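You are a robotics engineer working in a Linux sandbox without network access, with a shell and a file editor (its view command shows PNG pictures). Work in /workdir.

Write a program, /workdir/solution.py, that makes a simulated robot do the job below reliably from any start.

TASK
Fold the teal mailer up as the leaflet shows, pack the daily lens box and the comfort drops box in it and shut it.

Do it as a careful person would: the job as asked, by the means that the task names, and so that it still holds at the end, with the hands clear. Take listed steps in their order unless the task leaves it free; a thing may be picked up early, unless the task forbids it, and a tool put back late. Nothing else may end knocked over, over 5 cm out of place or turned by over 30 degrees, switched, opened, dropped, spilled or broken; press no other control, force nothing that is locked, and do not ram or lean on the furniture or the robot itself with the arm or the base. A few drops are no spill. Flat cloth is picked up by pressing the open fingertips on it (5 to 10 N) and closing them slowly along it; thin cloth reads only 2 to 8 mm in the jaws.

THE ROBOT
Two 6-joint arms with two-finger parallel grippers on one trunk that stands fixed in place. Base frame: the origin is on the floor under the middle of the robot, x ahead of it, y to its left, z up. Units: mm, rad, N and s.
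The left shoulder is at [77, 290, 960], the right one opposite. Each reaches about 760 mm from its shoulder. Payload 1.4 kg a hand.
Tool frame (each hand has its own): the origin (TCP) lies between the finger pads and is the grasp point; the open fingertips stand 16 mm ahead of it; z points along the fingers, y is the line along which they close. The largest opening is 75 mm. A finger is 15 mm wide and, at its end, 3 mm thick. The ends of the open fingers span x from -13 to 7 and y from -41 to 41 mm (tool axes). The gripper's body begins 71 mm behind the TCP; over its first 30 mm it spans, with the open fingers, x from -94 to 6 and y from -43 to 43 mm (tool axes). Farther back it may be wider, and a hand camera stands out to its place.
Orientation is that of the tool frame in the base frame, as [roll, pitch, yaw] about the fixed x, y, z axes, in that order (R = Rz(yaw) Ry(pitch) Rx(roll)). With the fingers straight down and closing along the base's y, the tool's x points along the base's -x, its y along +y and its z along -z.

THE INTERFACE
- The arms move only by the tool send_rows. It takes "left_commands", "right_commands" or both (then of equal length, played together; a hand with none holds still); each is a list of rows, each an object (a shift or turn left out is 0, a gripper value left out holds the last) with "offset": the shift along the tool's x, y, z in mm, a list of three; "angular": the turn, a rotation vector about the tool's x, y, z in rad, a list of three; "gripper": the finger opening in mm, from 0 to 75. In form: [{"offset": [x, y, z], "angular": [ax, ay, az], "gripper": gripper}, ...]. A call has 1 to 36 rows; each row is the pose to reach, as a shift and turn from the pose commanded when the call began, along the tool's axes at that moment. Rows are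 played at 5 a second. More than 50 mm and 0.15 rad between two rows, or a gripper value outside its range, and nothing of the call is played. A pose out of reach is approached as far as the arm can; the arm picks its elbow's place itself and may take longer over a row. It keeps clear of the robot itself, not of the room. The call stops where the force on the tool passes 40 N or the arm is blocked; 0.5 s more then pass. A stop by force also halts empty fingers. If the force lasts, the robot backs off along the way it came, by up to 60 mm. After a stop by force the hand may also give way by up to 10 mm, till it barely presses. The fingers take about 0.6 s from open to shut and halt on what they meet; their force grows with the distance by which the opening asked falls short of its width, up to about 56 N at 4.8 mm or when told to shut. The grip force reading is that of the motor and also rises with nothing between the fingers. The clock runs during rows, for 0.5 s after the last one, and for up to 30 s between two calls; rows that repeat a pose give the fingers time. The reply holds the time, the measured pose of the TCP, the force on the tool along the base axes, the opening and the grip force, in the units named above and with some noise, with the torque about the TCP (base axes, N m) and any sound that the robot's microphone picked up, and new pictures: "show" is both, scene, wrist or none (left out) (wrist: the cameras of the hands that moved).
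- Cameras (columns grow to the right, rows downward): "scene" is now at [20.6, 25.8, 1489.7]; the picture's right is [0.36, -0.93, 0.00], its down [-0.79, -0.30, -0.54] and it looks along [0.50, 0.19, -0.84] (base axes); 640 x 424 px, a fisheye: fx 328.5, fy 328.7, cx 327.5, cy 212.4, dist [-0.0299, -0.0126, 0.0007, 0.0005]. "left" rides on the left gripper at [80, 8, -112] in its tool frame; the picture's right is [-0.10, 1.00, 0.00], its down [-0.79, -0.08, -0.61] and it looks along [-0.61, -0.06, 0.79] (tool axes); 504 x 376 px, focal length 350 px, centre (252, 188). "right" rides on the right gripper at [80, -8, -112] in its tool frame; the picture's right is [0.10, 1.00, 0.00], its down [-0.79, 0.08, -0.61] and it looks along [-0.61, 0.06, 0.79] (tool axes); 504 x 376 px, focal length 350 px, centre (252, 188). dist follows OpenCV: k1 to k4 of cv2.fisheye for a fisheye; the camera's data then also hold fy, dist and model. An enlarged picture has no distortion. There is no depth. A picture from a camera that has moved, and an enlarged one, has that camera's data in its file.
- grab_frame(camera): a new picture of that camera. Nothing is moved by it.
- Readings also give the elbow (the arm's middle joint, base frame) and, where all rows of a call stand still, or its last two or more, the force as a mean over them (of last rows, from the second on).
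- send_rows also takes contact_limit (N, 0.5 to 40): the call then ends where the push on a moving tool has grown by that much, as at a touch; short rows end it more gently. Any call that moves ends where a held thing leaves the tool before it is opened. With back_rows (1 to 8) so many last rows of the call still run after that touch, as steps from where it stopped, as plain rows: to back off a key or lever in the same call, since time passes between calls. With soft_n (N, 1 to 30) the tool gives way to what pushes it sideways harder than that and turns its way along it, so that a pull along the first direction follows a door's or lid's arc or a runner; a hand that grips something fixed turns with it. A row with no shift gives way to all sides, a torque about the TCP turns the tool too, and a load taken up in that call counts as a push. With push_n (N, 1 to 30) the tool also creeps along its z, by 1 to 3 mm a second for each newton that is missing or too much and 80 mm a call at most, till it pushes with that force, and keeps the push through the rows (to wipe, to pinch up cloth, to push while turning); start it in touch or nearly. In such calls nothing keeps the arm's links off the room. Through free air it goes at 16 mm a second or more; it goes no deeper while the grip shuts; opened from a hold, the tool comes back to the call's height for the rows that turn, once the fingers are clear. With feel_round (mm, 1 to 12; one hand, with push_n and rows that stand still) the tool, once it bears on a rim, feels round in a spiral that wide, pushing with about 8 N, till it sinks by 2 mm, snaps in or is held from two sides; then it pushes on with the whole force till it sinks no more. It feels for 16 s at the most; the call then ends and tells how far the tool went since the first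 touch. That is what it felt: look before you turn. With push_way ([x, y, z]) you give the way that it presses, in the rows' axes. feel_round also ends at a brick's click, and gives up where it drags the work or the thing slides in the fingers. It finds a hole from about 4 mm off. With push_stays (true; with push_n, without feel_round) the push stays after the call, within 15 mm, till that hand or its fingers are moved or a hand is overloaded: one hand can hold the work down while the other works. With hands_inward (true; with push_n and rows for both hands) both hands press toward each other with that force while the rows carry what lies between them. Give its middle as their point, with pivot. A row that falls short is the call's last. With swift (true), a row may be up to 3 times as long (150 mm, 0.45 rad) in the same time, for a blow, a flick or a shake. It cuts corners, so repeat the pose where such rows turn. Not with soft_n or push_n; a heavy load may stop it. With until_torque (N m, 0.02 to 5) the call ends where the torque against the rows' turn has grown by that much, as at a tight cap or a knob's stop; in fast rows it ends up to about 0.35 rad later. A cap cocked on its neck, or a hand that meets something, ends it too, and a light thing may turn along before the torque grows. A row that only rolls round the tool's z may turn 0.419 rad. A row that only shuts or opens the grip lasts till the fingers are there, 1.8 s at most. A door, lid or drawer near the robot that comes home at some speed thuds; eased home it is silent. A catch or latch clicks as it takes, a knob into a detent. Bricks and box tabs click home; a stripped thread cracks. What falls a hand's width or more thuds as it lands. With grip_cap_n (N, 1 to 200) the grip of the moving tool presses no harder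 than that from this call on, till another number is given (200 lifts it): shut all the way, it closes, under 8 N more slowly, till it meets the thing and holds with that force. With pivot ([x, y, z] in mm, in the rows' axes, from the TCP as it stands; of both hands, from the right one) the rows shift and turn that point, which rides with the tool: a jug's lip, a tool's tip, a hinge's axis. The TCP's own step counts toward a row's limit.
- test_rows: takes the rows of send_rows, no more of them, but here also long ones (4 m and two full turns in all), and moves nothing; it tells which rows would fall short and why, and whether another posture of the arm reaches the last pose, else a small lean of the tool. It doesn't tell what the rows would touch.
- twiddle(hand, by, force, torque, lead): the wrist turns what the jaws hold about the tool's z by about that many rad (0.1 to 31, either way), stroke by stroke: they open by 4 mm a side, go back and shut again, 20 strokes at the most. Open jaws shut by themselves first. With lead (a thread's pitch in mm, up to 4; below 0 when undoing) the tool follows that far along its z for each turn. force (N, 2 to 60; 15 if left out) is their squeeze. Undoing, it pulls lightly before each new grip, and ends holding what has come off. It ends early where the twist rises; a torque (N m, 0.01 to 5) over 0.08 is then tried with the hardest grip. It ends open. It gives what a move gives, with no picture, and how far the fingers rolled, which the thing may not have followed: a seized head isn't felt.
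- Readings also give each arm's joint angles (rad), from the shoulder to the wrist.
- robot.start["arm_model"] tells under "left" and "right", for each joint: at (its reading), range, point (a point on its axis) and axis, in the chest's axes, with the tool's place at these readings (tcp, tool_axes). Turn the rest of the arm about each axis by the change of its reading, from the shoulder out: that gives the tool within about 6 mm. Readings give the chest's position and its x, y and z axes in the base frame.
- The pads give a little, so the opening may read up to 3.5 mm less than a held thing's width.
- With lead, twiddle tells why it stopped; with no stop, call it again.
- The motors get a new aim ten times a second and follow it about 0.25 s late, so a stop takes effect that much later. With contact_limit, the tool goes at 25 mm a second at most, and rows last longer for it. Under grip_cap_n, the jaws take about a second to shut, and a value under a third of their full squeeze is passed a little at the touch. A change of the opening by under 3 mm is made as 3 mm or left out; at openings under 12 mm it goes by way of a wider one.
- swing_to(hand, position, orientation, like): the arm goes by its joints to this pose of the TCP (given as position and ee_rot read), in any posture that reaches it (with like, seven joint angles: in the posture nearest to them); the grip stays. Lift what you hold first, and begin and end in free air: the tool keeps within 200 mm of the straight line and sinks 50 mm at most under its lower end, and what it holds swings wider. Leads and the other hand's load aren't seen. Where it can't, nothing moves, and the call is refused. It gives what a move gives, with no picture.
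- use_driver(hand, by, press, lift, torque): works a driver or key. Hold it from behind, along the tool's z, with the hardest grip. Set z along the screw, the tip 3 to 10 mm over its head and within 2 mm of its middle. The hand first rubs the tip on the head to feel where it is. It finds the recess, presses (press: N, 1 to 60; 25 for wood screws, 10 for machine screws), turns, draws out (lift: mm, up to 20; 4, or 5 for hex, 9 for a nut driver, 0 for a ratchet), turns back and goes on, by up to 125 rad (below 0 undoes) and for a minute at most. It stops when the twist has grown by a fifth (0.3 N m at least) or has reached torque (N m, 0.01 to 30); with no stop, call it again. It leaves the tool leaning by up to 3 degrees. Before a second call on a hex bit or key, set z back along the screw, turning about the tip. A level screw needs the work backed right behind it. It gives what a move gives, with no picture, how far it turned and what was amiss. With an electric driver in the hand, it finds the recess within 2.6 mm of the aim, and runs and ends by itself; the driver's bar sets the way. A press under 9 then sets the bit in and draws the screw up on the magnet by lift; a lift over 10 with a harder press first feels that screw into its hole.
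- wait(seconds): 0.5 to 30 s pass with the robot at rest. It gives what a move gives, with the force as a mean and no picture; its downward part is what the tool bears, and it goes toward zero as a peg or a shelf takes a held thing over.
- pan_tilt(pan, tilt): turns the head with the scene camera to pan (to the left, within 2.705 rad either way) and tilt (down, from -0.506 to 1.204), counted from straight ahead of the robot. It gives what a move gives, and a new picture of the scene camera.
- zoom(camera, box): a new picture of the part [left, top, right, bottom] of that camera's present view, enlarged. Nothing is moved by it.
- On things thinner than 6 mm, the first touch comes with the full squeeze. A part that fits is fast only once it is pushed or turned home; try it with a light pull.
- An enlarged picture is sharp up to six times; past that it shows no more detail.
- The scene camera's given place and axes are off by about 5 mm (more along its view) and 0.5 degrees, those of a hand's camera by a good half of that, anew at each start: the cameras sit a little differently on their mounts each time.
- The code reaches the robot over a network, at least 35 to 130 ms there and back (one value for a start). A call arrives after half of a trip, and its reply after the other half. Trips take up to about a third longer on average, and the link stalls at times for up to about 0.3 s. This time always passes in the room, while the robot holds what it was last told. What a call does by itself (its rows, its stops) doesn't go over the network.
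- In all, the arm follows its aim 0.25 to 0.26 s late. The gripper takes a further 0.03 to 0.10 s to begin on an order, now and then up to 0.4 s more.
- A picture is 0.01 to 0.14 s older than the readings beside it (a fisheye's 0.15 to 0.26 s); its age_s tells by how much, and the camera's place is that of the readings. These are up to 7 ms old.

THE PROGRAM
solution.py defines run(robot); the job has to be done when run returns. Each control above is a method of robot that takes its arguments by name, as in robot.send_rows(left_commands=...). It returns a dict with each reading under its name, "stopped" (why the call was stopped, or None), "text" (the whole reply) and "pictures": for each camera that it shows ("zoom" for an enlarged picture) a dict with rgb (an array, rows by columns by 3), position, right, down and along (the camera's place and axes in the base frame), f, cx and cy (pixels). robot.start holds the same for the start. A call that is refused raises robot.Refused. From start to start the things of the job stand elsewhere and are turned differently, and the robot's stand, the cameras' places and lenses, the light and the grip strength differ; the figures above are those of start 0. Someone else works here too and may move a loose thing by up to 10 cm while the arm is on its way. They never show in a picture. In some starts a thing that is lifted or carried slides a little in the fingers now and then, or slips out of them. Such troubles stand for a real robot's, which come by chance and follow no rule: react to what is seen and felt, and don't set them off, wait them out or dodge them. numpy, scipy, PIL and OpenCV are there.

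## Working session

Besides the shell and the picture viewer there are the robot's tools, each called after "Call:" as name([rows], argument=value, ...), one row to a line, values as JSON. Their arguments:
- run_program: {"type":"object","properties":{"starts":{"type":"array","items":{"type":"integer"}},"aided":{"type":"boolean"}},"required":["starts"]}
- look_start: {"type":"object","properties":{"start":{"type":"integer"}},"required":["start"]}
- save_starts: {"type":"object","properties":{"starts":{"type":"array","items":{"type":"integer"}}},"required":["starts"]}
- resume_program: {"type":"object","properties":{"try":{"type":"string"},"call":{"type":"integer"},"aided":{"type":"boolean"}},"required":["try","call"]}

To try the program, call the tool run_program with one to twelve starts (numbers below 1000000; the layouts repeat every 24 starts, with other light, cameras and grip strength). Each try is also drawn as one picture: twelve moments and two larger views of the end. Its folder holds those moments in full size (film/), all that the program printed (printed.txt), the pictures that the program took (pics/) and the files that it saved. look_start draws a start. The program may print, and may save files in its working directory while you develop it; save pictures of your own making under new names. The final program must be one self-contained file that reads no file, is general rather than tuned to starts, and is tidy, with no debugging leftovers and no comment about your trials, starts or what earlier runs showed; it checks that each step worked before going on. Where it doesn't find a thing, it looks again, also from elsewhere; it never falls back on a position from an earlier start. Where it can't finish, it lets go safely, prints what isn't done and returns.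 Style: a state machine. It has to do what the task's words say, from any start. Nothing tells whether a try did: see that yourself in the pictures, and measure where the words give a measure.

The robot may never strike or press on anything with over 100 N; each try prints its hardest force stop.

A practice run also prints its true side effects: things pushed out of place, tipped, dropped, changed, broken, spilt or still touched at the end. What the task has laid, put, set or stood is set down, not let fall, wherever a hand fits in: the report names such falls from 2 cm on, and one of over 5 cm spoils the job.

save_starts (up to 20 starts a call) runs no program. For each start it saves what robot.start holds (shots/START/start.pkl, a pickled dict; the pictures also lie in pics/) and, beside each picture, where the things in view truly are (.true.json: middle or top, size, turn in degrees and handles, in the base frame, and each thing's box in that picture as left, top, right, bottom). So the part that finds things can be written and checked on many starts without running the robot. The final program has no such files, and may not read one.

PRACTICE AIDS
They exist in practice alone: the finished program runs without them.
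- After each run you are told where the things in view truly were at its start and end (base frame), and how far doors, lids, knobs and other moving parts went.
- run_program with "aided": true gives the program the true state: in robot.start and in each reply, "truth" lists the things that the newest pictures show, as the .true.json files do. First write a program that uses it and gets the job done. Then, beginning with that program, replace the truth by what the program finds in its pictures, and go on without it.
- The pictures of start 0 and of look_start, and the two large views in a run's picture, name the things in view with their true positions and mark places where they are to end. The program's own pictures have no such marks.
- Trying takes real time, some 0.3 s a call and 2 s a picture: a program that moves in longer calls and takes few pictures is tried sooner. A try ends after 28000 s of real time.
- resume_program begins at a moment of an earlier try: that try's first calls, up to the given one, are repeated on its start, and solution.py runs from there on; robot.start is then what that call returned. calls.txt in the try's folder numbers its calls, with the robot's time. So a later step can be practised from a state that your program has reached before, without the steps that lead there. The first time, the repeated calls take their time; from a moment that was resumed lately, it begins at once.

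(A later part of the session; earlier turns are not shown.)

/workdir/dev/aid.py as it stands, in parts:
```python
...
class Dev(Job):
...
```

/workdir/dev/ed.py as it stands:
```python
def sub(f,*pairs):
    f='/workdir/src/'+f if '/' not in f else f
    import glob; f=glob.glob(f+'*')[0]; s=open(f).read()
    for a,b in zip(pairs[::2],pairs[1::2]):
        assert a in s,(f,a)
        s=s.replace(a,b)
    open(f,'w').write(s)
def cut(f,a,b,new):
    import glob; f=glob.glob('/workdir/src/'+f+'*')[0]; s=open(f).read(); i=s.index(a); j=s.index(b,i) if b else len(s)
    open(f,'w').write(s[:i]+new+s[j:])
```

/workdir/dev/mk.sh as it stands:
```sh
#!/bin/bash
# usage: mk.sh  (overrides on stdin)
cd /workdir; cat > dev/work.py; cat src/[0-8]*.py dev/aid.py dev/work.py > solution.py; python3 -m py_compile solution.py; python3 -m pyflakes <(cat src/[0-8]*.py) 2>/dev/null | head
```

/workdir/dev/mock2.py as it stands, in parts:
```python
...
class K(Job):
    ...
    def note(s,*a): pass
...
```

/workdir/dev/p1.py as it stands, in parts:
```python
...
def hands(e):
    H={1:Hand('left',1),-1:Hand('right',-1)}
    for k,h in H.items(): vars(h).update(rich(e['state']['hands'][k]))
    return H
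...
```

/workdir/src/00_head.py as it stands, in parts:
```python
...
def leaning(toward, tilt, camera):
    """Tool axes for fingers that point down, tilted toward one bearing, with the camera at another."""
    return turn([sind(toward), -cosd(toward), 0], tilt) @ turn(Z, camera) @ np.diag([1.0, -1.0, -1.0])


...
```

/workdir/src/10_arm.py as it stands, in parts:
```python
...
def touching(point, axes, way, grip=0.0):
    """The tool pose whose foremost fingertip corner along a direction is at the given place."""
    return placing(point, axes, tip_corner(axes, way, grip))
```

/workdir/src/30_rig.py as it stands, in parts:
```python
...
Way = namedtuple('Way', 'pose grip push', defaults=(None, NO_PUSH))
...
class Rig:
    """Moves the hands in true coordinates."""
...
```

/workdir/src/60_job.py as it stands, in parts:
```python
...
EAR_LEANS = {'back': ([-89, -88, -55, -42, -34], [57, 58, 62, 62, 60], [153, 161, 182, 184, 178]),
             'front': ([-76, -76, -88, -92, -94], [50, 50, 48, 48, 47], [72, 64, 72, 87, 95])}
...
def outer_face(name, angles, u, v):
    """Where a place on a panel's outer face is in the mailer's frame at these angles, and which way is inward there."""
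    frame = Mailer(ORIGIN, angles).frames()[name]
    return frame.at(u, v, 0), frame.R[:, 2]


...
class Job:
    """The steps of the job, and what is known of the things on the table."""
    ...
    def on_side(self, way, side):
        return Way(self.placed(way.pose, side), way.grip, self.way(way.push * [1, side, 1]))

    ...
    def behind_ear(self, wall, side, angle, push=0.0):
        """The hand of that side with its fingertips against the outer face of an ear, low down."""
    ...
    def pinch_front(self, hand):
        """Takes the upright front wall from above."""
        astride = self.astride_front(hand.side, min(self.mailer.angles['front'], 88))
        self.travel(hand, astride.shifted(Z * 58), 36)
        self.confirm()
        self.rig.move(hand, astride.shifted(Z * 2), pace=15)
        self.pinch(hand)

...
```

View /workdir/pics/s.png

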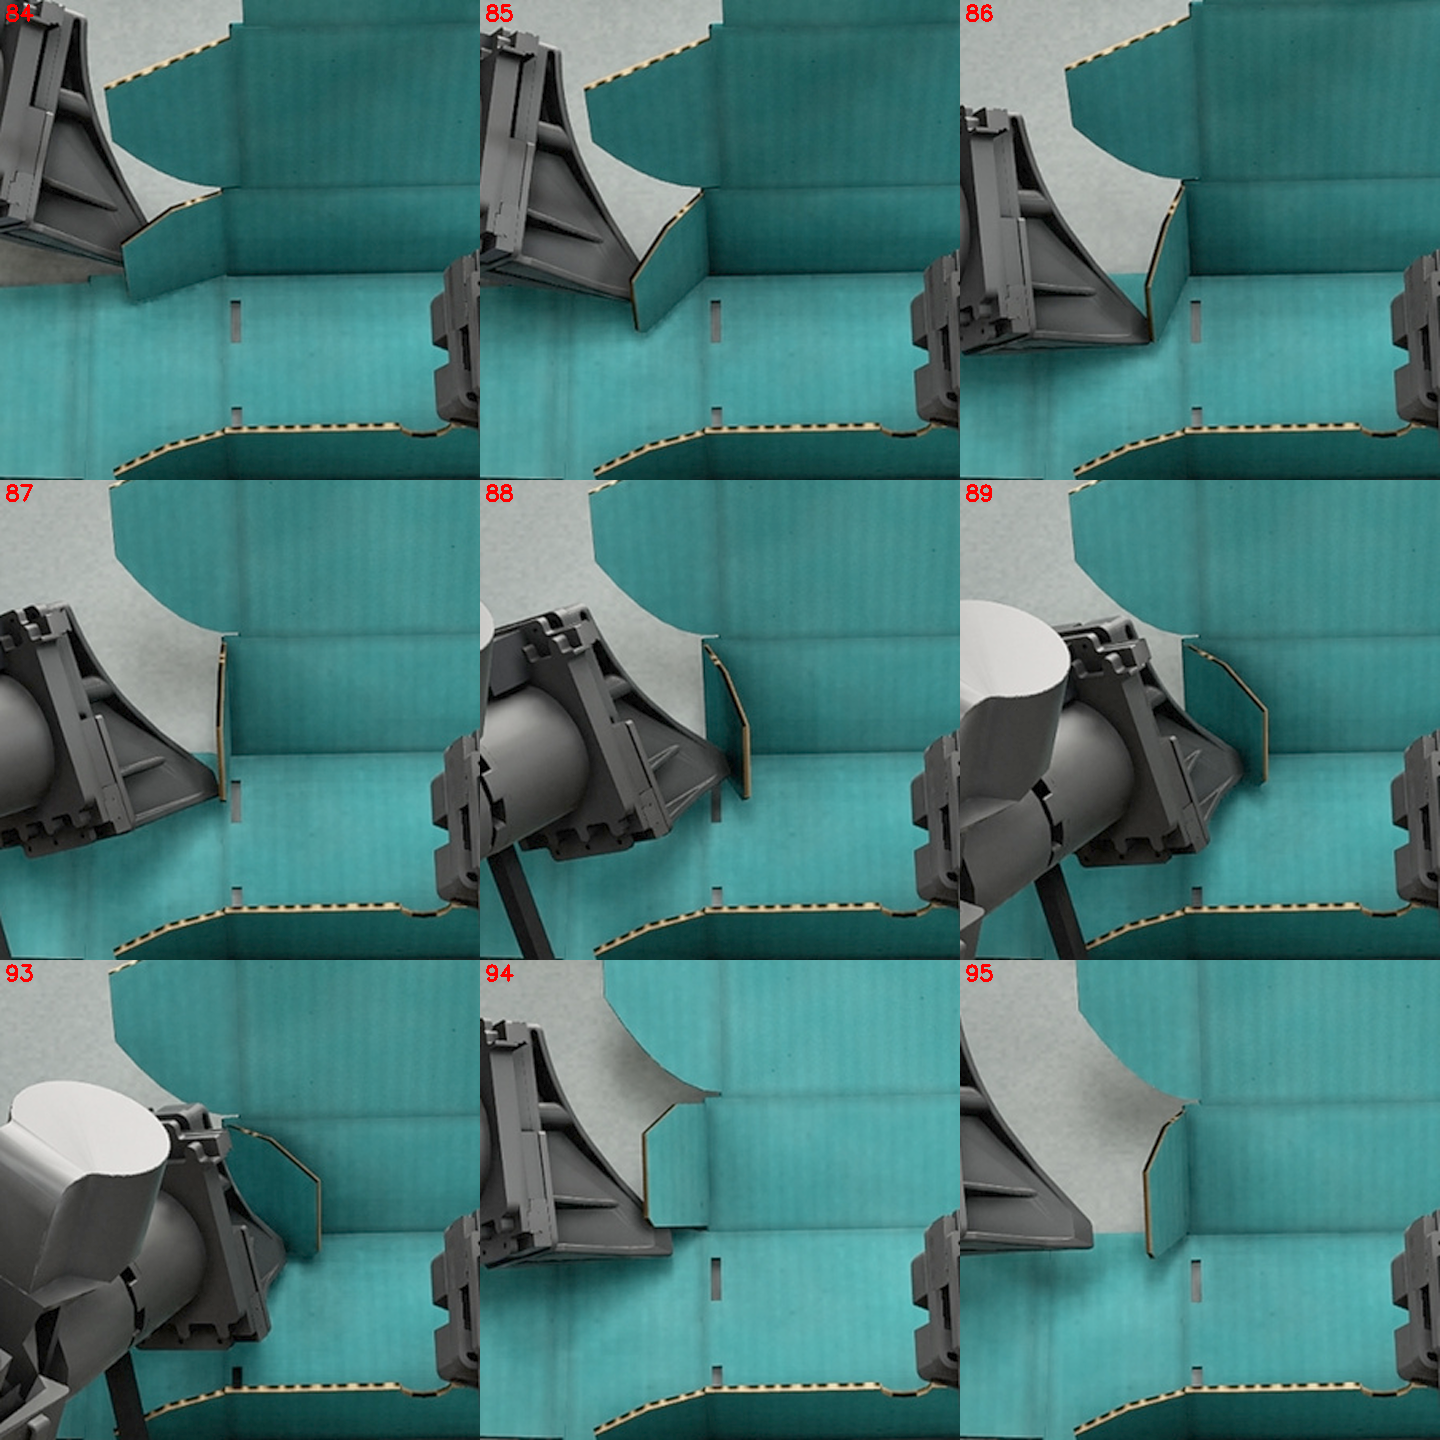

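```bash
cd /workdir; cat dev/load.py; for r in 066_start3 066_start9 065_start5; do sed -n '/Step: fold the left ears/,/Step: roll the left/p' runs/$r/log.txt | grep look | sed -E 's/ +/ /g; s/ [lr] e\[.*//' | cut -c1-170; done
```

```text
import glob,pickle,time,sys,os
os.environ['OMP_NUM_THREADS']='1'
exec(''.join(open(f).read() for f in sorted(glob.glob('/workdir/src/[0-8]*.py')))+open('/workdir/dev/aid.py').read())
from PIL import Image
def log(run): return pickle.load(open(f'/workdir/runs/{run}/log.pkl','rb'))
def given(d): return Pose(np.array(d['position'],float),Rotation.from_matrix(np.column_stack([d['right'],d['down'],d['along']])).as_matrix())
def overlay(m,p,crop=True,size=480):
    im=np.clip(255*(p.rgb/1.3)**0.7,0,255).astype(np.uint8); im=(im*(0.6+0.4*p.clear[...,None])).astype(np.uint8)
    pa,pl,w=Sight(m,p).borders(); F=list(m.frames().values()); px=p.project(np.array([F[k].at(x) for k,x in zip(pa,pl)]))
    c=(px.min(0)+px.max(0))/2; h=(px.max(0)-px.min(0)).max()/2+25; k=size/2/h
    im=cv2.warpAffine(im,np.array([[k,0,size/2-k*c[0]],[0,k,size/2-k*c[1]]]),(size,size))
    for q in (px-c)*k+size/2: cv2.circle(im,(int(q[0]*8),int(q[1]*8)),8,(255,0,0),-1,cv2.LINE_AA,3)
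    return im
def grid(ims,cols=4,name='/workdir/pics/s.png'):
    ims=ims+[ims[0]*0]*(-len(ims)%cols); Image.fromarray(np.vstack([np.hstack(ims[i:i+cols]) for i in range(0,len(ims),cols)])).save(name)
print=_print
 [72] look q0.91 M(377,-51) y-1 err(-16,2) -0.2 t0 front=87/88 back=83/80 Lfe=-13/-14 Lw=0/4 Rfe=-12/-14
 [73] look q0.89 M(379,-52) y-1 err(-16,2) -0.0 t0 front=86/87 back=82/79 Lfe=-13/-14 Rfe=-12/-14
 [76] look q0.93 M(380,-51) y-1 err(-16,2) 0.1 t0 front=86/86 back=69 Lfe=88 Lbe=90 Rfe=-12/-13 
 [80] look q0.93 M(380,-51) y-1 err(-16,2) -0.0 t0 front=86/86 back=69/67 Lfe=88/88 Lbe=90/89 Lw=0/4 Rfe=-12/-13
 [81] look q0.92 M(382,-52) y-0 err(-16,2) 0.5 t0 front=86/87 back=69/67 Lfe=88/88 Lbe=90/89 Lw=0/4 Rfe=-13/-13
 [84] look q0.93 M(384,-52) y-1 err(-15,2) 0.4 t0 front=85/86 back=67 Lfe=88 Lbe=90 Rfe=85/84 Rbe=88/86 
 [71] look q0.94 M(379,49) y0 err(16,-3) -0.5 t0 front=87/87 back=81/81 Lfe=-13/-13 Rfe=-12/-13
 [72] look q0.90 M(379,49) y1 err(16,-3) -0.4 t0 front=86/86 back=81/80 Lfe=-13/-13 Rfe=-12/-13
 [75] look q0.96 M(381,51) y1 err(15,-3) -0.2 t0 front=86/85 back=66 Lfe=87/88 Lbe=85/84 Rfe=-12/-13 
 [79] look q0.98 M(381,52) y1 err(15,-2) -0.2 t0 front=85/85 back=66/66 Lfe=87/88 Lbe=85/84 Rfe=-12/-13
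 [80] look q0.96 M(385,51) y2 err(16,-3) -0.4 t0 front=86/86 back=66/66 Lfe=87/88 Lbe=85/84 Rfe=-12/-13
 [83] look q0.97 M(385,51) y2 err(16,-3) -0.2 t0 front=87/86 back=66 Lfe=87/88 Lbe=85/84 Rfe=86 Rbe=84 
 [60] look q0.89 M(377,48) y-2 err(6,-1) -0.6 t0 front=87/88 back=81/81 Lfe=-12/-13 Lw=0/10 Rfe=-12/-13
 [61] look q0.88 M(378,48) y-2 err(6,-1) -0.1 t0 front=87/87 back=80/80 Lfe=-13/-13 Rfe=-12/-13
 [64] look q0.95 M(380,51) y-2 err(5,-1) -0.1 t0 front=87/86 back=66 Lfe=87/88 Lbe=85/84 Lw=0/10 Rfe=-12/-13 
 [68] look q0.97 M(380,51) y-2 err(5,-1) -0.2 t0 front=86/86 back=66/66 Lfe=87/88 Lbe=85/84 Lw=0/10 Rfe=-12/-13
 [69] look q0.94 M(381,50) y-2 err(6,-1) -0.2 t0 front=86/86 back=66/66 Lfe=87/88 Lbe=85/84 Lw=0/10 Rfe=-12/-13
 [72] look q0.94 M(385,48) y-2 err(6,-1) -0.1 t0 front=86/86 back=67 Lfe=88/88 Lbe=85/84 Lw=0/10 Rfe=87 Rbe=85 
```

```bash
cd /workdir && awk '{ if (p=="test_rows" && $4!="send_rows") print "FAILED test at", pl; p=$4; pl=$0 }' runs/069_start12/calls.txt; awk '$1>=225 && $1<=400 && $4!="test_rows"' runs/069_start12/calls.txt | awk '{printf "%s:%s:%s ",$1,$2,substr($4,1,4)}'; echo; ls runs/069_start12/pics | grep png | tr '\n' ' ' | cut -c1-1500; cat dev/mock.py | head -50
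```

```text
FAILED test at 240 181.0 s test_rows
225:169.8:send 226:169.9:zoom 228:171.0:send 230:172.0:send 232:173.2:send 234:174.2:send 236:175.9:send 238:180.7:send 239:180.8:zoom 242:181.8:send 244:184.0:send 246:184.8:send 248:187.0:send 249:187.1:zoom 251:189.6:send 252:190.4:swin 254:193.7:send 255:194.4:swin 256:194.5:zoom 257:194.7:zoom 258:194.9:zoom 260:197.7:send 262:201.2:send 263:201.2:zoom 265:202.3:send 267:203.3:send 269:204.4:send 271:205.4:send 273:207.0:send 275:209.4:send 276:209.5:zoom 278:211.2:send 279:211.3:zoom 281:212.6:send 282:212.7:zoom 284:215.5:send 285:216.3:swin 287:219.6:send 289:222.7:send 290:222.8:zoom 292:223.9:send 294:224.9:send 296:226.5:send 298:228.7:send 300:229.9:send 301:230.0:zoom 303:233.0:send 305:234.0:send 307:235.0:send 309:236.6:send 311:242.1:send 313:245.7:send 315:246.9:send 317:248.3:send 319:251.8:send 320:252.6:swin 322:256.7:send 323:257.4:swin 324:257.5:zoom 325:257.7:zoom 326:257.9:zoom 328:259.9:send 330:262.6:send 332:265.8:send 333:265.9:zoom 335:267.0:send 337:268.1:send 339:269.1:send 341:270.7:send 343:273.1:send 344:273.2:zoom 346:275.0:send 347:275.0:zoom 349:276.4:send 350:276.4:zoom 352:279.4:send 353:280.2:swin 355:283.7:send 356:284.5:swin 357:284.5:zoom 358:284.7:zoom 359:284.9:zoom 361:288.6:send 362:288.6:zoom 364:291.6:send 366:292.4:send 368:294.0:send 370:300.3:send 372:301.7:send 374:302.7:send 376:303.8:send 378:304.8:send 380:306.2:send 382:308.8:send 384:313.9:send 386:315.7:send 388:317.1:send 390:318.7:send 392:322.4:send 393:323.2:swin 395:328.4:send 396:329.1:swin 397:329.2:zoom 398:329.4:zoom 399:329.6:zoom 
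000_left.png 000_right.png 000_scene.png 010_scene.png 011_zoom.png 012_zoom.png 020_left.png 025_left.png 031_left.png 036_left.png 042_left.png 048_left.png 053_left.png 059_left.png 065_left.png 070_left.png 075_zoom.png 083_right.png 088_right.png 094_right.png 099_right.png 1016_zoom.png 1017_zoom.png 1018_zoom.png 1019_zoom.png 1020_zoom.png 1023_left.png 1030_left.png 1033_left.png 1052_zoom.png 1053_left.png 105_right.png 1075_zoom.png 1076_zoom.png 1077_zoom.png 1080_right.png 1087_right.png 1090_right.png 1108_zoom.png 1109_right.png 110_right.png 1130_zoom.png 1131_zoom.png 1136_zoom.png 1149_zoom.png 116_right.png 1192_zoom.png 1195_zoom.png 1208_zoom.png 122_right.png 1251_zoom.png 1254_zoom.png 1267_zoom.png 127_right.png 1317_zoom.png 1324_zoom.png 1333_zoom.png 133_right.png 1385_zoom.png 138_zoom.png 1398_zoom.png 1399_zoom.png 1400_zoom.png 1409_zoom.png 1420_zoom.png 1429_zoom.png 142_zoom.png 1430_zoom.png 1431_zoom.png 1434_zoom.png 1435_zoom.png 143_zoom.png 144_zoom.png 1456_zoom.png 1461_right.png 1465_zoom.png 151_zoom.png 152_zoom.png 153_zoom.png 154_zoom.png 158_left.png 167_left.png 171_left.png 198_zoom.png 199_zoom.png 200_zoom.png 201_zoom.png 205_right.png 214_right.png 218_right.png 238_zoom.png 239_zoom.png 240_zoom.png 250_zoom.png 265_zoom.png 275_zoom.png 283_zoom.png 284_zoom.png 285_zoom.png 291_zoom.png 304_zoom.png 307_zoom.png 311_zoom.png 319_zoom.png 331_zoom.png 356_zoom.png 357_zoom.png 358_zoom.png 366_zoom.png 377_zoom.png 380_
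# dry run: kinematic robot; truth echoes the program's own belief (or dev.MOCK state)
import sys,pickle,numpy as np,copy,os,io,contextlib,time,json,glob
os.chdir('/tmp'); ns={}; exec(open('/workdir/solution.py').read(),ns)
from scipy.spatial.transform import Rotation as Rot
Pose=ns['Pose']
class Mock:
    Refused=RuntimeError; mock=1
    def __init__(s,n):
        s.start=pickle.load(open(f'/workdir/shots/{n}/start.pkl','rb')); s.st=copy.deepcopy(s.start); s.n=0; s.t=0
        s.st['pictures']['zoom']=s.st['pictures']['left']; s.st['text']=''; s.trace=[]
    def rep(s): s.n+=1; s.st['clock']=round(s.t,1); return dict(s.st)
    def put(s,h,P): s.st[h+'_position']=list(P.p); s.st[h+'_ee_rot']=list(Rot.from_matrix(P.R).as_euler('xyz'))
    def send_rows(s,left_commands=None,right_commands=None,**kw):
        for h,rows in (('left',left_commands),('right',right_commands)):
            if not rows: continue
            assert len(rows)<=36; P=Q=Pose(np.array(s.st[h+'_position']),Rot.from_euler('xyz',s.st[h+'_ee_rot']).as_matrix())
            for r in rows:
                N=Pose(P.at(r['offset']),P.R@ns['rotation'](r['angular'])); d,a=Q.gap(N); assert d<=50 and a<=0.15,(d,a); Q=N
                assert 0<=r['gripper']<=75; s.st[h+'_width']=r['gripper']
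            s.put(h,Q)
        B={sd:ns['arm_balls'](sd,ns['inverse'](sd,Pose(np.array(s.st[h+'_position']),Rot.from_euler('xyz',s.st[h+'_ee_rot']).as_matrix())),s.st[h+'_width']) for h,sd in (('left',1),('right',-1))}
        g=(np.linalg.norm(B[1][0][:,None]-B[-1][0],axis=2)-B[1][1][:,None]-B[-1][1]).min(); b=min((np.linalg.norm(np.maximum(abs(c-[40,0,830])-[121,405,30],0),axis=1)-r).min() for c,r in B.values())
        if min(g,b)<10:
            f=[x for x in __import__('traceback').extract_stack() if x.filename=='<string>'][2]; W[f.name,f.lineno]=np.minimum(W.get((f.name,f.lineno),99),[round(g),round(b)])
        s.t+=0.5+0.2*len(left_commands or right_commands); return s.rep()
    def swing_to(s,hand,position,orientation,like=None): s.st[hand+'_position']=position; s.st[hand+'_ee_rot']=orientation; return s.rep()
    def __getattr__(s,k): return lambda **kw: s.rep()
W={}; m=Mock(0); D=ns['Dev']
def look(s):
    if s.mailer is None:
        o,y,a=ns.get('MOCK',((461,-58),4,{})); s.mailer=ns['Mailer'](Pose(np.array([*o,740.]),ns['turn'](ns['Z'],y)),a)
        for h in s.rig.hands.values():
            if a: m.put(h.name,h.order(ns['Way'](ns['PARKED'].mirrored(h.side)))); s.rig.take(m.rep()); h.forget()
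D.look=look; D.update=lambda s,t:None
t=time.time()
with contextlib.redirect_stdout(io.StringIO()): ns['run'](m)
print('mock ok',m.n,'calls',round(m.t),'s; cpu',round(time.time()-t,1))
if W: print('tight (arms, body):',W)
```

```bash
cd /workdir && python3 - <<'EOF'
import sys
sys.path.insert(0,'dev')
from ed import cut
cut('60', "    def behind_ear(", "    def pinch_front(", '''    def behind_ear(self, wall, side, angle, push=0.0):
        """The hand of that side with its fingertips against the outer face of an ear, low down."""
        axes, ear = leaning(*(np.interp(angle, [0, 40, 80, 115, 150], row) for row in EAR_LEANS[wall])), (wall + ' ear', 1)
        if wall == 'back':      # this wall gives way to the push, which lifts the ear's lower edge toward the fingertips
            end, slope, u = 1, min(self.mailer.angles['back'], 67), np.interp(angle, [100, 150], [72, 66.5])
        else:
            end, slope, u = -1, 87, -68
        spot, inward = outer_face(ear, {ear: max(angle, 0), wall: slope}, u, 119)
        spot = spot + min(angle, 0) * np.array([-0.75 * end, 0, 0]) - Y * np.interp(angle, [-25, 0], [10, 0])
        return self.on_side(Way(touching(spot, axes, inward), 0, inward * push), side)

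''')
EOF
cat > /tmp/w1.py <<'EOF'
_go=Rig.go
TRACE=[]
def go(s,paths,**k):
    _go(s,paths,**k)
    if TRACE and len(paths)==1 and TRACE[0] in paths and TRACE[1]>0: TRACE[1]-=1; D.note('t')
Rig.go=go
def crease_ears(s,side):
    TRACE[:]=[s.hands[side],13]
    try: Job.crease_ears(s,side)
    finally: TRACE[:]=[]
Dev.crease_ears=crease_ears
STOP=['roll the']
RESUME=('070_start15',)
EOF
dev/mk.sh < /tmp/w1.py; python3 dev/mock2.py 0 3 9 10
```

```text
0 18 steps 789 s; cpu 8 ['Done: the mailer is folded, packed and shut.'] ['Done: the mailer is folded, packed and shut.'] {}
3 19 steps 807 s; cpu 8 ['Done: the mailer is folded, packed and shut.'] ['Done: the mailer is folded, packed and shut.'] {}
9 19 steps 811 s; cpu 8 ['Done: the mailer is folded, packed and shut.'] ['Done: the mailer is folded, packed and shut.'] {}
10 17 steps 774 s; cpu 8 ['Done: the mailer is folded, packed and shut.'] ['Done: the mailer is folded, packed and shut.'] {}
```

Call:
resume_program(try="070_start15", call=492, aided=true)

```text
start 15: the program ran to its end; ended at 645 s after 202 calls; force stops 0; side effects: none; picture: runs/071_start15/film.png
truly, at the start (base frame, mm): teal mailer middle [417.0, -49.0, 741.0], turned -84.0 degrees; daily lens box middle [408.0, 287.0, 750.0], turned -109.0 degrees; teal mailer inside top [421.0, -49.0, 743.0], turned -84.0 degrees; comfort drops box middle [420.0, -404.0, 749.0], turned -129.0 degrees; teal mailer left front ear middle [322.0, 51.0, 741.0], turned to -0.0 degrees (shut 90.0, open 0.0); teal mailer right inner wall middle [436.0, -237.0, 741.0], turned to 0.0 degrees (shut 90.0, open 0.0); teal mailer left wall top middle [401.0, 105.0, 741.0], turned to 0.0 degrees (shut 90.0, open 0.0); teal mailer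 left outer wall middle [405.0, 70.0, 741.0], turned to -0.0 degrees (shut 90.0, open 0.0); teal mailer right wall top middle [433.0, -203.0, 741.0], turned to 0.0 degrees (shut 90.0, open 0.0); teal mailer left inner wall middle [398.0, 139.0, 741.0], turned to 0.0 degrees (shut 90.0, open 0.0); teal mailer right front ear middle [344.0, -166.0, 741.0], turned to -0.0 degrees (shut 90.0, open 0.0); teal mailer right outer wall middle [429.0, -169.0, 741.0], turned to -0.0 degrees (shut 90.0, open 0.0); teal mailer front wall middle [332.0, -58.0, 741.0], turned to 0.0 degrees (shut 90.0, open 0.0); teal mailer left back ear middle [490.0, 67.0, 741.0], turned to 0.0 degrees (shut 90.0, open 0.0); teal mailer right back ear middle [512.0, -149.0, 741.0], turned to 0.0 degrees (shut 90.0, open 0.0); teal mailer back wall middle [502.0, -41.0, 741.0], turned to -0.0 degrees (shut 90.0, open 0.0)
truly, at the end (base frame, mm): teal mailer middle [405.0, -48.0, 741.0], turned -89.0 degrees; daily lens box middle [361.0, 333.0, 750.0], turned -179.0 degrees; teal mailer inside top [409.0, -48.0, 743.0], turned -89.0 degrees; comfort drops box middle [364.0, -429.0, 749.0], turned -180.0 degrees; teal mailer right inner wall middle [409.0, -237.0, 742.0], turned to 0.2 degrees (shut 90.0, open 0.0); teal mailer right wall top middle [408.0, -203.0, 742.0], turned to -0.3 degrees (shut 90.0, open 0.0); teal mailer right outer wall middle [407.0, -168.0, 742.0], turned to 0.4 degrees (shut 90.0, open 0.0); teal mailer right front ear middle [374.0, -135.0, 774.0], turned to 86.8 degrees (shut 90.0, open 0.0); orange t-shirt middle [602.0, 387.0, 768.0], its own corners (two of the hem, then the upper outer ends) [[539.0, 405.0, 742.0], [568.0, 318.0, 742.0], [598.0, 291.0,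 741.0], [558.0, 469.0, 741.0]], the middle of its top edge [702.0, 366.0, 742.0], 20% lying open; teal mailer right lid wing middle [507.0, -146.0, 847.0], turned to 0.0 degrees (shut 90.0, open 0.0); teal mailer left inner wall middle [400.0, 141.0, 743.0], turned to 0.1 degrees (shut 90.0, open 0.0); teal mailer right back ear middle [452.0, -132.0, 779.0], turned to 89.9 degrees (shut 90.0, open 0.0); teal mailer left wall top middle [401.0, 107.0, 742.0], turned to 0.2 degrees (shut 90.0, open 0.0); teal mailer front wall middle [348.0, -49.0, 773.0], turned to 85.2 degrees (shut 90.0, open 0.0)
truly, parts that move: teal mailer left front ear turns from 90 (shut) to 0 (open) degrees: -0 at the start, -27.7 to 156.5 on the way, 89.3 at the end; teal mailer right inner wall turns from 90 (shut) to 0 (open) degrees: 0 at the start, 0 to 0.4 on the way, 0.2 at the end; teal mailer left wall top turns from 90 (shut) to 0 (open) degrees: 0 at the start, 0 to 0.2 on the way, 0.2 at the end; teal mailer left outer wall turns from 90 (shut) to 0 (open) degrees: -0 at the start, -0 to 0.7 on the way, 0.5 at the end; teal mailer right wall top turns from 90 (shut) to 0 (open) degrees: 0 at the start, -0.3 to 0.6 on the way, -0.3 at the end; teal mailer left inner wall turns from 90 (shut) to 0 (open) degrees: 0 at the start, 0 to 0.1 on the way, 0.1 at the end; teal mailer right front ear turns from 90 (shut) to 0 (open) degrees: -0 at the start, -27.7 to 158 on the way, 86.8 at the end; teal mailer right outer wall turns from 90 (shut) to 0 (open) degrees: -0 at the start, -0 to 1.3 on the way, 0.4 at the end
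```

```bash
cd /workdir; cat runs/071_start15/log.txt | sed -E 's/ +/ /g; s/M\([^)]*\) y-?[0-9]+ t0//; s/ (Lw|lid)=[0-9]+//g' | cut -c1-170
```

```text
resumed (np.float64(1.0000000000000568), '070_start15', 72)
@492 [0] t=457.8
Step: fold the left ears in
 [1] look q0.91 M(386,-49) y1 err(-11,-1) -0.2 t0 front=87/87 back=83/81 Lfe=-12/-13/10 Rfe=-12/-13 r e[-3 -1 0] F[0 0 1] w36.0
 . pinched r e[-2 -1 -1] F[-3 -1 1] w2.0
 [2] look q0.89 M(385,-49) y1 err(-11,-1) -0.3 t0 front=87/87 back=82/80 Lfe=-13/-13 Rfe=-11/-13 r e[-3 -2 -1] F[ 1 0 25] w2.0 P[ 0 0 -20]
 [3] t:  Rfe=-13 back=80 front=87 | l e[-1 2 -1] F[-3 0 2] w0.0 r e[-3 -2 -1] F[ 0 0 24] w2.0 P[ 0 0 -20]
 [4] t:  Lfe=-13 Rfe=-13 back=80 front=87 | l e[-2 -1 2] F[-3 1 2] w0.0 r e[-3 -2 -1] F[ 0 0 23] w2.0 P[ 0 0 -20]
 [5] t: M(396,-48,743) y1 t2 Lbe=14 Lfe=-13 Rfe=-13 back=80 front=88 | l e[-2 -2 0] F[ 6 0 -3] w0.0 P[-1 -1 1] r e[-3 -2 -1] F[-2 -1 26] w2.0 P[ 0 0 -20]
 [6] t: M(395,-48,745) y1 t4 Lbe=39 Lfe=-13 Rfe=-13 back=81 front=91 | l e[-6 0 1] F[ 4 1 -3] w0.0 P[-1 -1 1] r e[-3 -2 -1] F[ 0 -1 25] w2.0 P[ 0 0 -20]
 [7] t:  Lbe=66 Lfe=-13 Rfe=-13 back=78 front=87 | l e[-9 -1 -2] F[ 2 2 -3] w0.0 P[ 0 -2 0] r e[-3 -2 -1] F[ 1 0 25] w2.0 P[ 0 0 -20]
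 [8] t:  Lbe=87 Lfe=-13 Rfe=-13 back=75 front=87 | l e[1 0 2] F[ 2 0 -3] w0.0 P[ 2 -2 0] r e[-3 -2 -1] F[-2 -1 24] w2.0 P[ 0 0 -20]
 [9] t:  Lbe=115 Lfe=-13 Rfe=-13 back=73 front=87 | l e[ 3 -1 3] F[-1 0 -2] w0.0 P[ 3 -2 -1] r e[-3 -2 -1] F[ 0 0 24] w2.0 P[ 0 0 -20]
 [10] t:  Lbe=140 Lfe=-13 Rfe=-13 back=66 front=87 | l e[ 4 -1 4] F[-2 3 3] w0.0 P[ 3 -2 -1] r e[-3 -2 -1] F[ 0 -1 25] w2.0 P[ 0 0 -20]
 [11] t:  Lbe=157 Lfe=-13 Rfe=-13 back=66 front=87 | l e[3 1 1] F[-2 2 2] w0.0 P[ 3 -1 -2] r e[-3 -2 -1] F[ 0 -1 24] w2.0 P[ 0 0 -20]
 [12] t:  Lbe=157 Lfe=-13 Rfe=-13 back=66 front=87 | l e[3 1 0] F[-1 3 9] w0.0 P[ 2 -1 -2] r e[-3 -2 -1] F[ 0 -2 23] w2.0 P[ 0 0 -20]
 [13] t:  Lbe=157 Lfe=-13 Rfe=-13 back=66 front=87 | l e[2 0 0] F[1 1 6] w0.0 P[ 2 -1 -1] r e[-3 -2 -1] F[-2 0 25] w2.0 P[ 0 0 -20]
 [14] over:  Lbe=157 Lfe=-13 Rfe=-13 back=66 front=87 | l e[2 0 0] F[1 1 6] w0.0 P[ 2 -1 -1] r e[-3 -2 -1] F[-2 0 25] w2.0 P[ 0 0 -20]
 [15] t:  Lbe=94 Lfe=-13 Rfe=-13 back=66 front=87 | l e[7 1 2] F[-2 1 1] w0.0 r e[-3 -2 -1] F[-1 -1 24] w2.0 P[ 0 0 -20]
 [16] t:  Lbe=94 Lfe=-13 Rfe=-13 back=66 front=87 | l e[2 1 0] F[ 2 -1 -3] w0.0 r e[-3 -2 -1] F[ 0 -2 24] w2.0 P[ 0 0 -20]
 [17] over:  Lbe=94 Lfe=152 Rfe=-13 back=66 front=87 | l e[-1 0 -1] F[ 2 -1 0] w0.0 P[-1 0 0] r e[-2 -2 -1] F[-2 0 24] w2.0 P[ 0 0 -20]
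 [18] look q0.93 M(390,-47) y1 err(-11,-1) -0.3 t0 front=86/85 back=68 Lfe=89 Lbe=95 Rfe=-12/-13 
@594 [21] t=551.0
Step: fold the right ears in
 [22] look q0.95 M(390,-47) y1 err(-11,-1) -0.3 t0 front=86/85 back=68/66 Lfe=89/89 Lbe=95/94/10 Rfe=-12/-13 l e[0 6 0] F[0 1 2] w36.0
 . pinched l e[0 0 0] F[0 0 0] w2.0
 [23] look q0.93 M(393,-48) y1 err(-10,-1) -0.1 t0 front=86/86 back=69/67 Lfe=89/89 Lbe=95/94/10 Rfe=-12/-13 l e[ 2 -1 0] F[ 0 -1 25] w2.0 P[ 0 0 -20]
 [24] t:  Lbe=94 Lfe=89 Rfe=-13 back=67 front=86 | l e[ 2 -1 0] F[ 1 0 25] w2.0 P[ 0 0 -20]
 [25] t:  Lbe=94 Lfe=89 Rfe=-13 back=67 front=86 | l e[ 2 -1 0] F[ 1 -1 24] w2.0 P[ 0 0 -20] r e[-1 0 -1] F[-4 1 2] w0.0
 [26] t:  Lbe=94 Lfe=89 back=67 front=86 | l e[ 2 -1 0] F[ 0 -2 23] w2.0 P[ 0 0 -20] r e[-2 0 1] F[0 0 2] w0.0
 [27] t: M(403,-47,742) y1 t1 Lbe=94 Lfe=89 Rbe=13 Rfe=-13 back=79 front=86 | l e[ 2 -1 0] F[ 0 1 24] w2.0 P[ 0 0 -20] r e[-1 0 -1] F[ 5 -2 -3] w0.0 P[-1 0 1]
 [28] t: M(403,-47,744) y1 t3 Lbe=94 Lfe=89 Rbe=37 Rfe=-13 back=82 front=89 | l e[2 0 0] F[ 0 1 24] w2.0 P[ 0 0 -20] r e[-4 1 0] F[ 3 -2 -2] w0.0 P[-1 1 1]
 [29] t:  Lbe=94 Lfe=89 Rbe=68 Rfe=-13 back=82 front=86 | l e[ 2 -1 -1] F[-2 3 23] w2.0 P[ 0 0 -20] r e[-11 2 -1] F[ 3 -2 -2] w0.0 P[0 2 0]
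 [30] t:  Lbe=94 Lfe=89 Rbe=86 Rfe=-13 back=73 front=86 | l e[ 2 -1 -1] F[-2 1 23] w2.0 P[ 0 0 -20] r e[2 0 1] F[ 3 -2 -4] w0.0 P[2 2 0]
 [31] t:  Lbe=94 Lfe=89 Rbe=112 Rfe=-13 back=73 front=86 | l e[ 2 -1 -1] F[-2 0 24] w2.0 P[ 0 0 -20] r e[ 4 -1 3] F[ 2 -1 -1] w0.0 P[3 2 0]
 [32] t:  Lbe=94 Lfe=89 Rbe=138 Rfe=-13 back=66 front=86 | l e[ 2 -1 -1] F[-1 1 24] w2.0 P[ 0 0 -20] r e[ 4 -1 3] F[-2 -2 3] w0.0 P[ 3 1 -1]
 [33] t:  Lbe=94 Lfe=89 Rbe=156 Rfe=-13 back=65 front=86 | l e[ 2 -1 -1] F[-1 2 24] w2.0 P[ 0 0 -20] r e[4 0 4] F[-2 -2 3] w0.0 P[ 3 1 -1]
 [34] t:  Lbe=94 Lfe=89 Rbe=154 Rfe=-13 back=65 front=86 | l e[ 2 -1 -1] F[-3 2 23] w2.0 P[ 0 0 -20] r e[ 4 -2 1] F[ 0 -1 1] w0.0 P[ 2 1 -1]
 [35] t:  Lbe=94 Lfe=89 Rbe=153 Rfe=-13 back=65 front=86 | l e[ 2 -1 -1] F[-1 1 24] w2.0 P[ 0 0 -20] r e[ 2 -1 0] F[ 0 0 -1] w0.0 P[ 2 1 -1]
 [36] over:  Lbe=94 Lfe=89 Rbe=153 Rfe=-13 back=65 front=86 | l e[ 2 -1 -1] F[-1 1 24] w2.0 P[ 0 0 -20] r e[ 2 -1 0] F[ 0 0 -1] w0.0 P[ 2 1 -1]
 [37] t:  Lbe=94 Lfe=89 Rbe=90 Rfe=-13 back=65 front=86 | l e[ 2 -1 -1] F[-2 1 23] w2.0 P[ 0 0 -20] r e[8 0 1] F[-3 0 2] w0.0
 [38] over:  Lbe=94 Lfe=89 Rbe=90 Rfe=151 back=65 front=86 | l e[ 2 -1 0] F[-1 0 24] w2.0 P[ 0 0 -20] r e[-1 -1 -1] F[ 0 -1 -2] w0.0 P[-1 0 1]
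 [39] look q0.93 M(394,-49) y1 err(-11,-1) -0.2 t0 front=85/85 back=67 Lfe=90 Lbe=95 Rfe=86/87 Rbe=91/90 
@694 [42] t=643.6
end t=643.6
```

```bash
cd /workdir && python3 - <<'EOF'
import sys
sys.path.insert(0,'dev')
from ed import cut
cut('60', "    def behind_ear(", "    def pinch_front(", '''    def behind_ear(self, wall, side, angle, push=0.0):
        """The hand of that side with its fingertips against the outer face of an ear, low down."""
        axes, ear = leaning(*(np.interp(angle, [0, 40, 80, 115, 150], row) for row in EAR_LEANS[wall])), (wall + ' ear', 1)
        if wall == 'back':      # this wall gives way to the push, which lifts the ear's lower edge toward the fingertips
            end, slope = 1, min(self.mailer.angles['back'], 67) + np.interp(angle, [30, 80, 115, 150], [13, 0, 0, 11])
        else:
            end, slope = -1, 87
        spot, inward = outer_face(ear, {ear: max(angle, 0), wall: slope}, 69.5 * end + 1.5, 119)
        spot = spot + min(angle, 0) * np.array([-0.75 * end, 0, 0]) - Y * np.interp(angle, [-25, 0], [10, 0])
        return self.on_side(Way(touching(spot, axes, inward), 0, inward * push), side)

''')
EOF
sed -i "s/^STOP=.*/STOP=None/" /tmp/w1.py; dev/mk.sh < /tmp/w1.py; python3 dev/mock2.py 0 3 9 10
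```

```text
0 18 steps 789 s; cpu 8 ['Done: the mailer is folded, packed and shut.'] ['Done: the mailer is folded, packed and shut.'] {}
3 19 steps 807 s; cpu 8 ['Done: the mailer is folded, packed and shut.'] ['Done: the mailer is folded, packed and shut.'] {}
9 19 steps 811 s; cpu 8 ['Done: the mailer is folded, packed and shut.'] ['Done: the mailer is folded, packed and shut.'] {}
10 17 steps 774 s; cpu 9 ['Done: the mailer is folded, packed and shut.'] ['Done: the mailer is folded, packed and shut.'] {}
```

Call:
resume_program(try="070_start15", call=492, aided=true)

```text
start 15: the program ran to its end; ended at 1336 s after 1012 calls; force stops 0; side effects: none; picture: runs/072_start15/film.png
truly, at the start (base frame, mm): teal mailer middle [417.0, -49.0, 741.0], turned -84.0 degrees; daily lens box middle [408.0, 287.0, 750.0], turned -109.0 degrees; teal mailer inside top [421.0, -49.0, 743.0], turned -84.0 degrees; comfort drops box middle [420.0, -404.0, 749.0], turned -129.0 degrees; teal mailer left front ear middle [322.0, 51.0, 741.0], turned to -0.0 degrees (shut 90.0, open 0.0); teal mailer right inner wall middle [436.0, -237.0, 741.0], turned to 0.0 degrees (shut 90.0, open 0.0); teal mailer left wall top middle [401.0, 105.0, 741.0], turned to 0.0 degrees (shut 90.0, open 0.0); teal mailer left outer wall middle [405.0, 70.0, 741.0], turned to -0.0 degrees (shut 90.0, open 0.0); teal mailer right wall top middle [433.0, -203.0, 741.0], turned to 0.0 degrees (shut 90.0, open 0.0); teal mailer left inner wall middle [398.0, 139.0, 741.0], turned to 0.0 degrees (shut 90.0, open 0.0); teal mailer right front ear middle [344.0, -166.0, 741.0], turned to -0.0 degrees (shut 90.0, open 0.0); teal mailer right outer wall middle [429.0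, -169.0, 741.0], turned to -0.0 degrees (shut 90.0, open 0.0); teal mailer front wall middle [332.0, -58.0, 741.0], turned to 0.0 degrees (shut 90.0, open 0.0); teal mailer left back ear middle [490.0, 67.0, 741.0], turned to 0.0 degrees (shut 90.0, open 0.0); teal mailer right back ear middle [512.0, -149.0, 741.0], turned to 0.0 degrees (shut 90.0, open 0.0); teal mailer back wall middle [502.0, -41.0, 741.0], turned to -0.0 degrees (shut 90.0, open 0.0)
truly, at the end (base frame, mm): teal mailer middle [397.0, -43.0, 741.0], turned -93.0 degrees; teal mailer right wall top middle [392.0, -128.0, 805.0], turned to 85.5 degrees (shut 90.0, open 0.0); orange t-shirt middle [602.0, 387.0, 768.0], its own corners (two of the hem, then the upper outer ends) [[539.0, 405.0, 742.0], [568.0, 318.0, 742.0], [598.0, 291.0, 741.0], [558.0, 469.0, 741.0]], the middle of its top edge [702.0, 366.0, 742.0], 20% lying open; teal mailer right front ear middle [361.0, -127.0, 772.0], turned to 89.5 degrees (shut 90.0, open 0.0); teal mailer right outer wall middle [391.0, -132.0, 773.0], turned to 89.6 degrees (shut 90.0, open 0.0); teal mailer right inner wall middle [392.0, -125.0, 774.0], turned to 93.9 degrees (shut 90.0, open 0.0); teal mailer right lid wing middle [393.0, -121.0, 779.0], turned to 89.1 degrees (shut 90.0, open 0.0)
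truly, parts that move: teal mailer left front ear turns from 90 (shut) to 0 (open) degrees: -0 at the start, -12.9 to 156.4 on the way, 89.5 at the end; teal mailer right inner wall turns from 90 (shut) to 0 (open) degrees: 0 at the start, 0 to 110.1 on the way, 93.9 at the end; teal mailer left wall top turns from 90 (shut) to 0 (open) degrees: 0 at the start, 0 to 98.5 on the way, 82.4 at the end; teal mailer left outer wall turns from 90 (shut) to 0 (open) degrees: -0 at the start, -0 to 90.7 on the way, 89.6 at the end; teal mailer right wall top turns from 90 (shut) to 0 (open) degrees: 0 at the start, -0.3 to 99.8 on the way, 85.5 at the end; teal mailer left inner wall turns from 90 (shut) to 0 (open) degrees: 0 at the start, 0 to 106.2 on the way, 96.9 at the end; teal mailer right front ear turns from 90 (shut) to 0 (open) degrees: -0 at the start, -12.9 to 157.7 on the way, 89.5 at the end; teal mailer right outer wall turns from 90 (shut) to 0 (open) degrees: -0 at the start, -0 to 90.4 on the way, 89.6 at the end
Done: the mailer is folded, packed and shut.
```

```bash
cd /workdir; sed -n '1,/Step: roll/p' runs/072_start15/log.txt | sed -E 's/ +/ /g; s/M\([^)]*\) y-?[0-9]+ t0//; s/ (Lw|lid)=[0-9]+//g' | grep -v look | cut -c1-150; grep -E "Step|Trouble|side q|STOP|rim" runs/072_start15/log.txt | cut -c1-100; grep -E "pressed" runs/072_start15/log.txt | tail -1 | cut -c1-250
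```

```text
resumed (np.float64(1.0000000000000568), '070_start15', 72)
@492 [0] t=457.8
Step: fold the left ears in
 . pinched r e[0 0 0] F[2 1 1] w2.0
 [3] t:  Lfe=-13 Rfe=-13 back=80 front=87 | l e[0 0 0] F[-3 0 2] w0.0 r e[-3 -1 -1] F[-2 -2 25] w2.0 P[ 0 0 -20]
 [4] t:  Lfe=-13 Rfe=-13 back=80 front=87 | l e[-2 -1 2] F[-4 0 2] w0.0 r e[-3 -1 -1] F[-1 0 25] w2.0 P[ 0 0 -20]
 [5] t:  Lbe=20 Lfe=-13 Rfe=-13 back=82 front=87 | l e[-1 -2 0] F[ 5 -1 -3] w0.0 P[-1 -1 0] r e[-3 -1 -1] F[-3 -2 25] w2.0 P[ 0 0 -20]
 [6] t:  Lbe=46 Lfe=-13 Rfe=-13 back=82 front=87 | l e[-7 -1 1] F[ 4 1 -2] w0.0 P[-1 -1 0] r e[-3 -1 -1] F[ 0 -2 24] w2.0 P[ 0 0 -20]
 [7] t:  Lbe=66 Lfe=-13 Rfe=-13 back=79 front=87 | l e[-8 -1 -3] F[ 2 1 -3] w0.0 P[ 0 -2 0] r e[-3 -1 -1] F[-1 -1 24] w2.0 P[ 0 0 -20]
 [8] t:  Lbe=88 Lfe=-13 Rfe=-13 back=74 front=87 | l e[2 0 3] F[ 2 0 -3] w0.0 P[ 2 -2 0] r e[-3 -1 -1] F[-2 0 24] w2.0 P[ 0 0 -20]
 [9] t:  Lbe=114 Lfe=-13 Rfe=-13 back=73 front=87 | l e[4 1 3] F[ 0 1 -3] w0.0 P[ 3 -2 -1] r e[-3 -1 -1] F[ 0 0 25] w2.0 P[ 0 0 -20]
 [10] t:  Lbe=139 Lfe=-13 Rfe=-13 back=67 front=87 | l e[ 4 -1 4] F[-3 2 3] w0.0 P[ 3 -2 -1] r e[-3 -1 -1] F[-1 -1 24] w2.0 P[ 0 0 -20]
 [11] t:  Lbe=153 Lfe=-13 Rfe=-13 back=66 front=87 | l e[4 0 3] F[-2 2 3] w0.0 P[ 3 -1 -1] r e[-3 -1 -1] F[-1 -1 24] w2.0 P[ 0 0 -20]
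 [12] t:  Lbe=152 Lfe=-13 Rfe=-13 back=66 front=87 | l e[2 1 0] F[0 0 2] w0.0 P[ 2 -1 -2] r e[-3 -1 -1] F[-1 -1 24] w2.0 P[ 0 0 -20]
 [13] t:  Lbe=152 Lfe=-13 Rfe=-13 back=66 front=87 | l e[ 2 1 -1] F[-1 0 2] w0.0 P[ 2 -1 -1] r e[-3 -1 -1] F[-2 0 25] w2.0 P[ 0 0 -20]
 [14] over:  Lbe=152 Lfe=-13 Rfe=-13 back=66 front=87 | l e[ 2 1 -1] F[-1 0 2] w0.0 P[ 2 -1 -1] r e[-3 -1 -1] F[-2 0 25] w2.0 P[ 0 0 -20]
 [15] t:  Lbe=89 Lfe=-13 Rfe=-13 back=66 front=87 | l e[7 1 2] F[-2 0 2] w0.0 r e[-3 -1 -1] F[-1 0 24] w2.0 P[ 0 0 -20]
 [16] t:  Lbe=89 Lfe=-13 Rfe=-13 back=66 front=87 | l e[1 0 0] F[ 2 -1 -3] w0.0 r e[-2 -1 -1] F[-1 -1 26] w2.0 P[ 0 0 -20]
 [17] over:  Lbe=89 Lfe=153 Rfe=-13 back=66 front=87 | l e[-2 0 -1] F[0 0 1] w0.0 P[-1 0 0] r e[-2 -1 -1] F[-1 0 25] w2.0 P[ 0 0 -20]
@594 [21] t=550.8
Step: fold the right ears in
 . pinched l e[1 0 0] F[-1 -1 0] w2.0
 [24] t:  Lbe=89 Lfe=89 Rfe=-13 back=67 front=86 | l e[ 1 0 -1] F[-2 2 25] w2.0 P[ 0 0 -20]
 [25] t:  Lbe=89 Lfe=89 Rfe=-13 back=67 front=86 | l e[ 1 0 -1] F[-1 1 24] w2.0 P[ 0 0 -20] r e[-1 0 -1] F[-4 2 2] w0.0
 [26] t:  Lbe=89 Lfe=89 back=67 front=86 | l e[ 1 0 -1] F[-1 0 24] w2.0 P[ 0 0 -20] r e[-1 0 1] F[0 0 2] w0.0
 [27] t:  Lbe=89 Lfe=89 Rbe=16 Rfe=-13 back=82 front=86 | l e[ 1 0 -1] F[-1 1 25] w2.0 P[ 0 0 -20] r e[ 0 0 -1] F[ 5 -2 -2] w0.0 P[-1 0 0]
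 [28] t: M(399,-47,742) y1 t1 Lbe=89 Lfe=89 Rbe=45 Rfe=-13 back=83 front=87 | l e[ 1 0 -1] F[-1 2 24] w2.0 P[ 0 0 -20] r e[-5 1 -1] F[ 3 -2 -2] w0.0 P
 [29] t:  Lbe=89 Lfe=89 Rbe=69 Rfe=-13 back=81 front=86 | l e[ 1 0 -1] F[-1 2 25] w2.0 P[ 0 0 -20] r e[-10 2 -1] F[ 2 -2 -2] w0.0 P[0 2 0]
 [30] t:  Lbe=89 Lfe=89 Rbe=86 Rfe=-13 back=74 front=86 | l e[ 1 0 -1] F[ 0 1 25] w2.0 P[ 0 0 -20] r e[1 0 0] F[ 2 -1 -3] w0.0 P[2 2 0]
 [31] t:  Lbe=89 Lfe=89 Rbe=113 Rfe=-13 back=72 front=86 | l e[ 1 0 -1] F[-1 2 24] w2.0 P[ 0 0 -20] r e[ 4 -1 3] F[ 2 -2 -2] w0.0 P[3 2 0]
 [32] t:  Lbe=89 Lfe=89 Rbe=137 Rfe=-13 back=66 front=86 | l e[ 1 0 -1] F[-1 0 24] w2.0 P[ 0 0 -20] r e[ 6 -1 5] F[-1 -1 3] w0.0 P[ 3 2 -1]
 [33] t:  Lbe=89 Lfe=89 Rbe=151 Rfe=-13 back=64 front=86 | l e[ 1 0 -1] F[-1 0 24] w2.0 P[ 0 0 -20] r e[6 0 6] F[-2 -3 3] w0.0 P[ 3 1 -1]
 [34] t:  Lbe=89 Lfe=89 Rbe=150 Rfe=-13 back=64 front=86 | l e[ 1 0 -1] F[-1 1 24] w2.0 P[ 0 0 -20] r e[ 4 -3 1] F[-2 0 0] w0.0 P[ 3 1 -2]
 [35] t:  Lbe=89 Lfe=89 Rbe=148 Rfe=-13 back=64 front=86 | l e[ 1 0 -1] F[-1 1 26] w2.0 P[ 0 0 -20] r e[ 1 0 -1] F[ 0 -1 1] w0.0 P[ 2 2 -2]
 [36] over:  Lbe=89 Lfe=89 Rbe=148 Rfe=-13 back=64 front=86 | l e[ 1 0 -1] F[-1 1 26] w2.0 P[ 0 0 -20] r e[ 1 0 -1] F[ 0 -1 1] w0.0 P[ 2 2 -2]
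 [37] t:  Lbe=89 Lfe=89 Rbe=87 Rfe=-13 back=64 front=86 | l e[ 1 0 -1] F[-2 1 24] w2.0 P[ 0 0 -20] r e[2 0 0] F[-3 0 3] w0.0
 [38] over:  Lbe=89 Lfe=89 Rbe=87 Rfe=151 back=64 front=86 | l e[ 1 0 -1] F[-1 0 24] w2.0 P[ 0 0 -20] r e[-1 -1 -1] F[ 2 -1 -2] w0.0 P[-1 -1 2]
@694 [42] t=643.0
Step: roll the left side wall in
Step: fold the left ears in
Step: fold the right ears in
Step: roll the left side wall in
Step: bring the mailer within reach
Step: roll the right side wall in
Step: bend the lid back
Step: pack the daily lens box
Step: pack the comfort drops box
Step: bend the left wing in
Step: bend the right wing in
Step: bring the mailer within reach
Step: bend the tuck
Step: shut the lid
  STOP stopped in row 2 (right hand): the held thing left the tool; the comma
  STOP stopped in row 1 (right hand): the held thing left the tool; the comma
  STOP stopped in row 2 (right hand): the held thing left the tool; the comma
  STOP stopped in row 2 (right hand): the held thing left the tool; the comma
  [157] rim -1.00: M(392,-47,741) y-2 t0 Lbe=90 Lfe=90 Li=97 Lo=90 Lt=82 Lw=89 Rt=86 Rw=89 back=91 f
  [160] side q0.92 lid=84/92 tuck=82/88 [-3. -2. -2.]
  [158] pressed: M(396,-43,741) y-3 t0 Lbe=90 Lfe=90 Li=97 Lo=90 Lt=82 Lw=89 Rfe=90 Rw=89 back=91 front=89 lid=92 tuck=88 | l e[1 0 1] F[-1 -1 -1] w0.0 r e[3 2 1] F[-5 -3  7] w54.2 P[ 0 -1 -1]
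```

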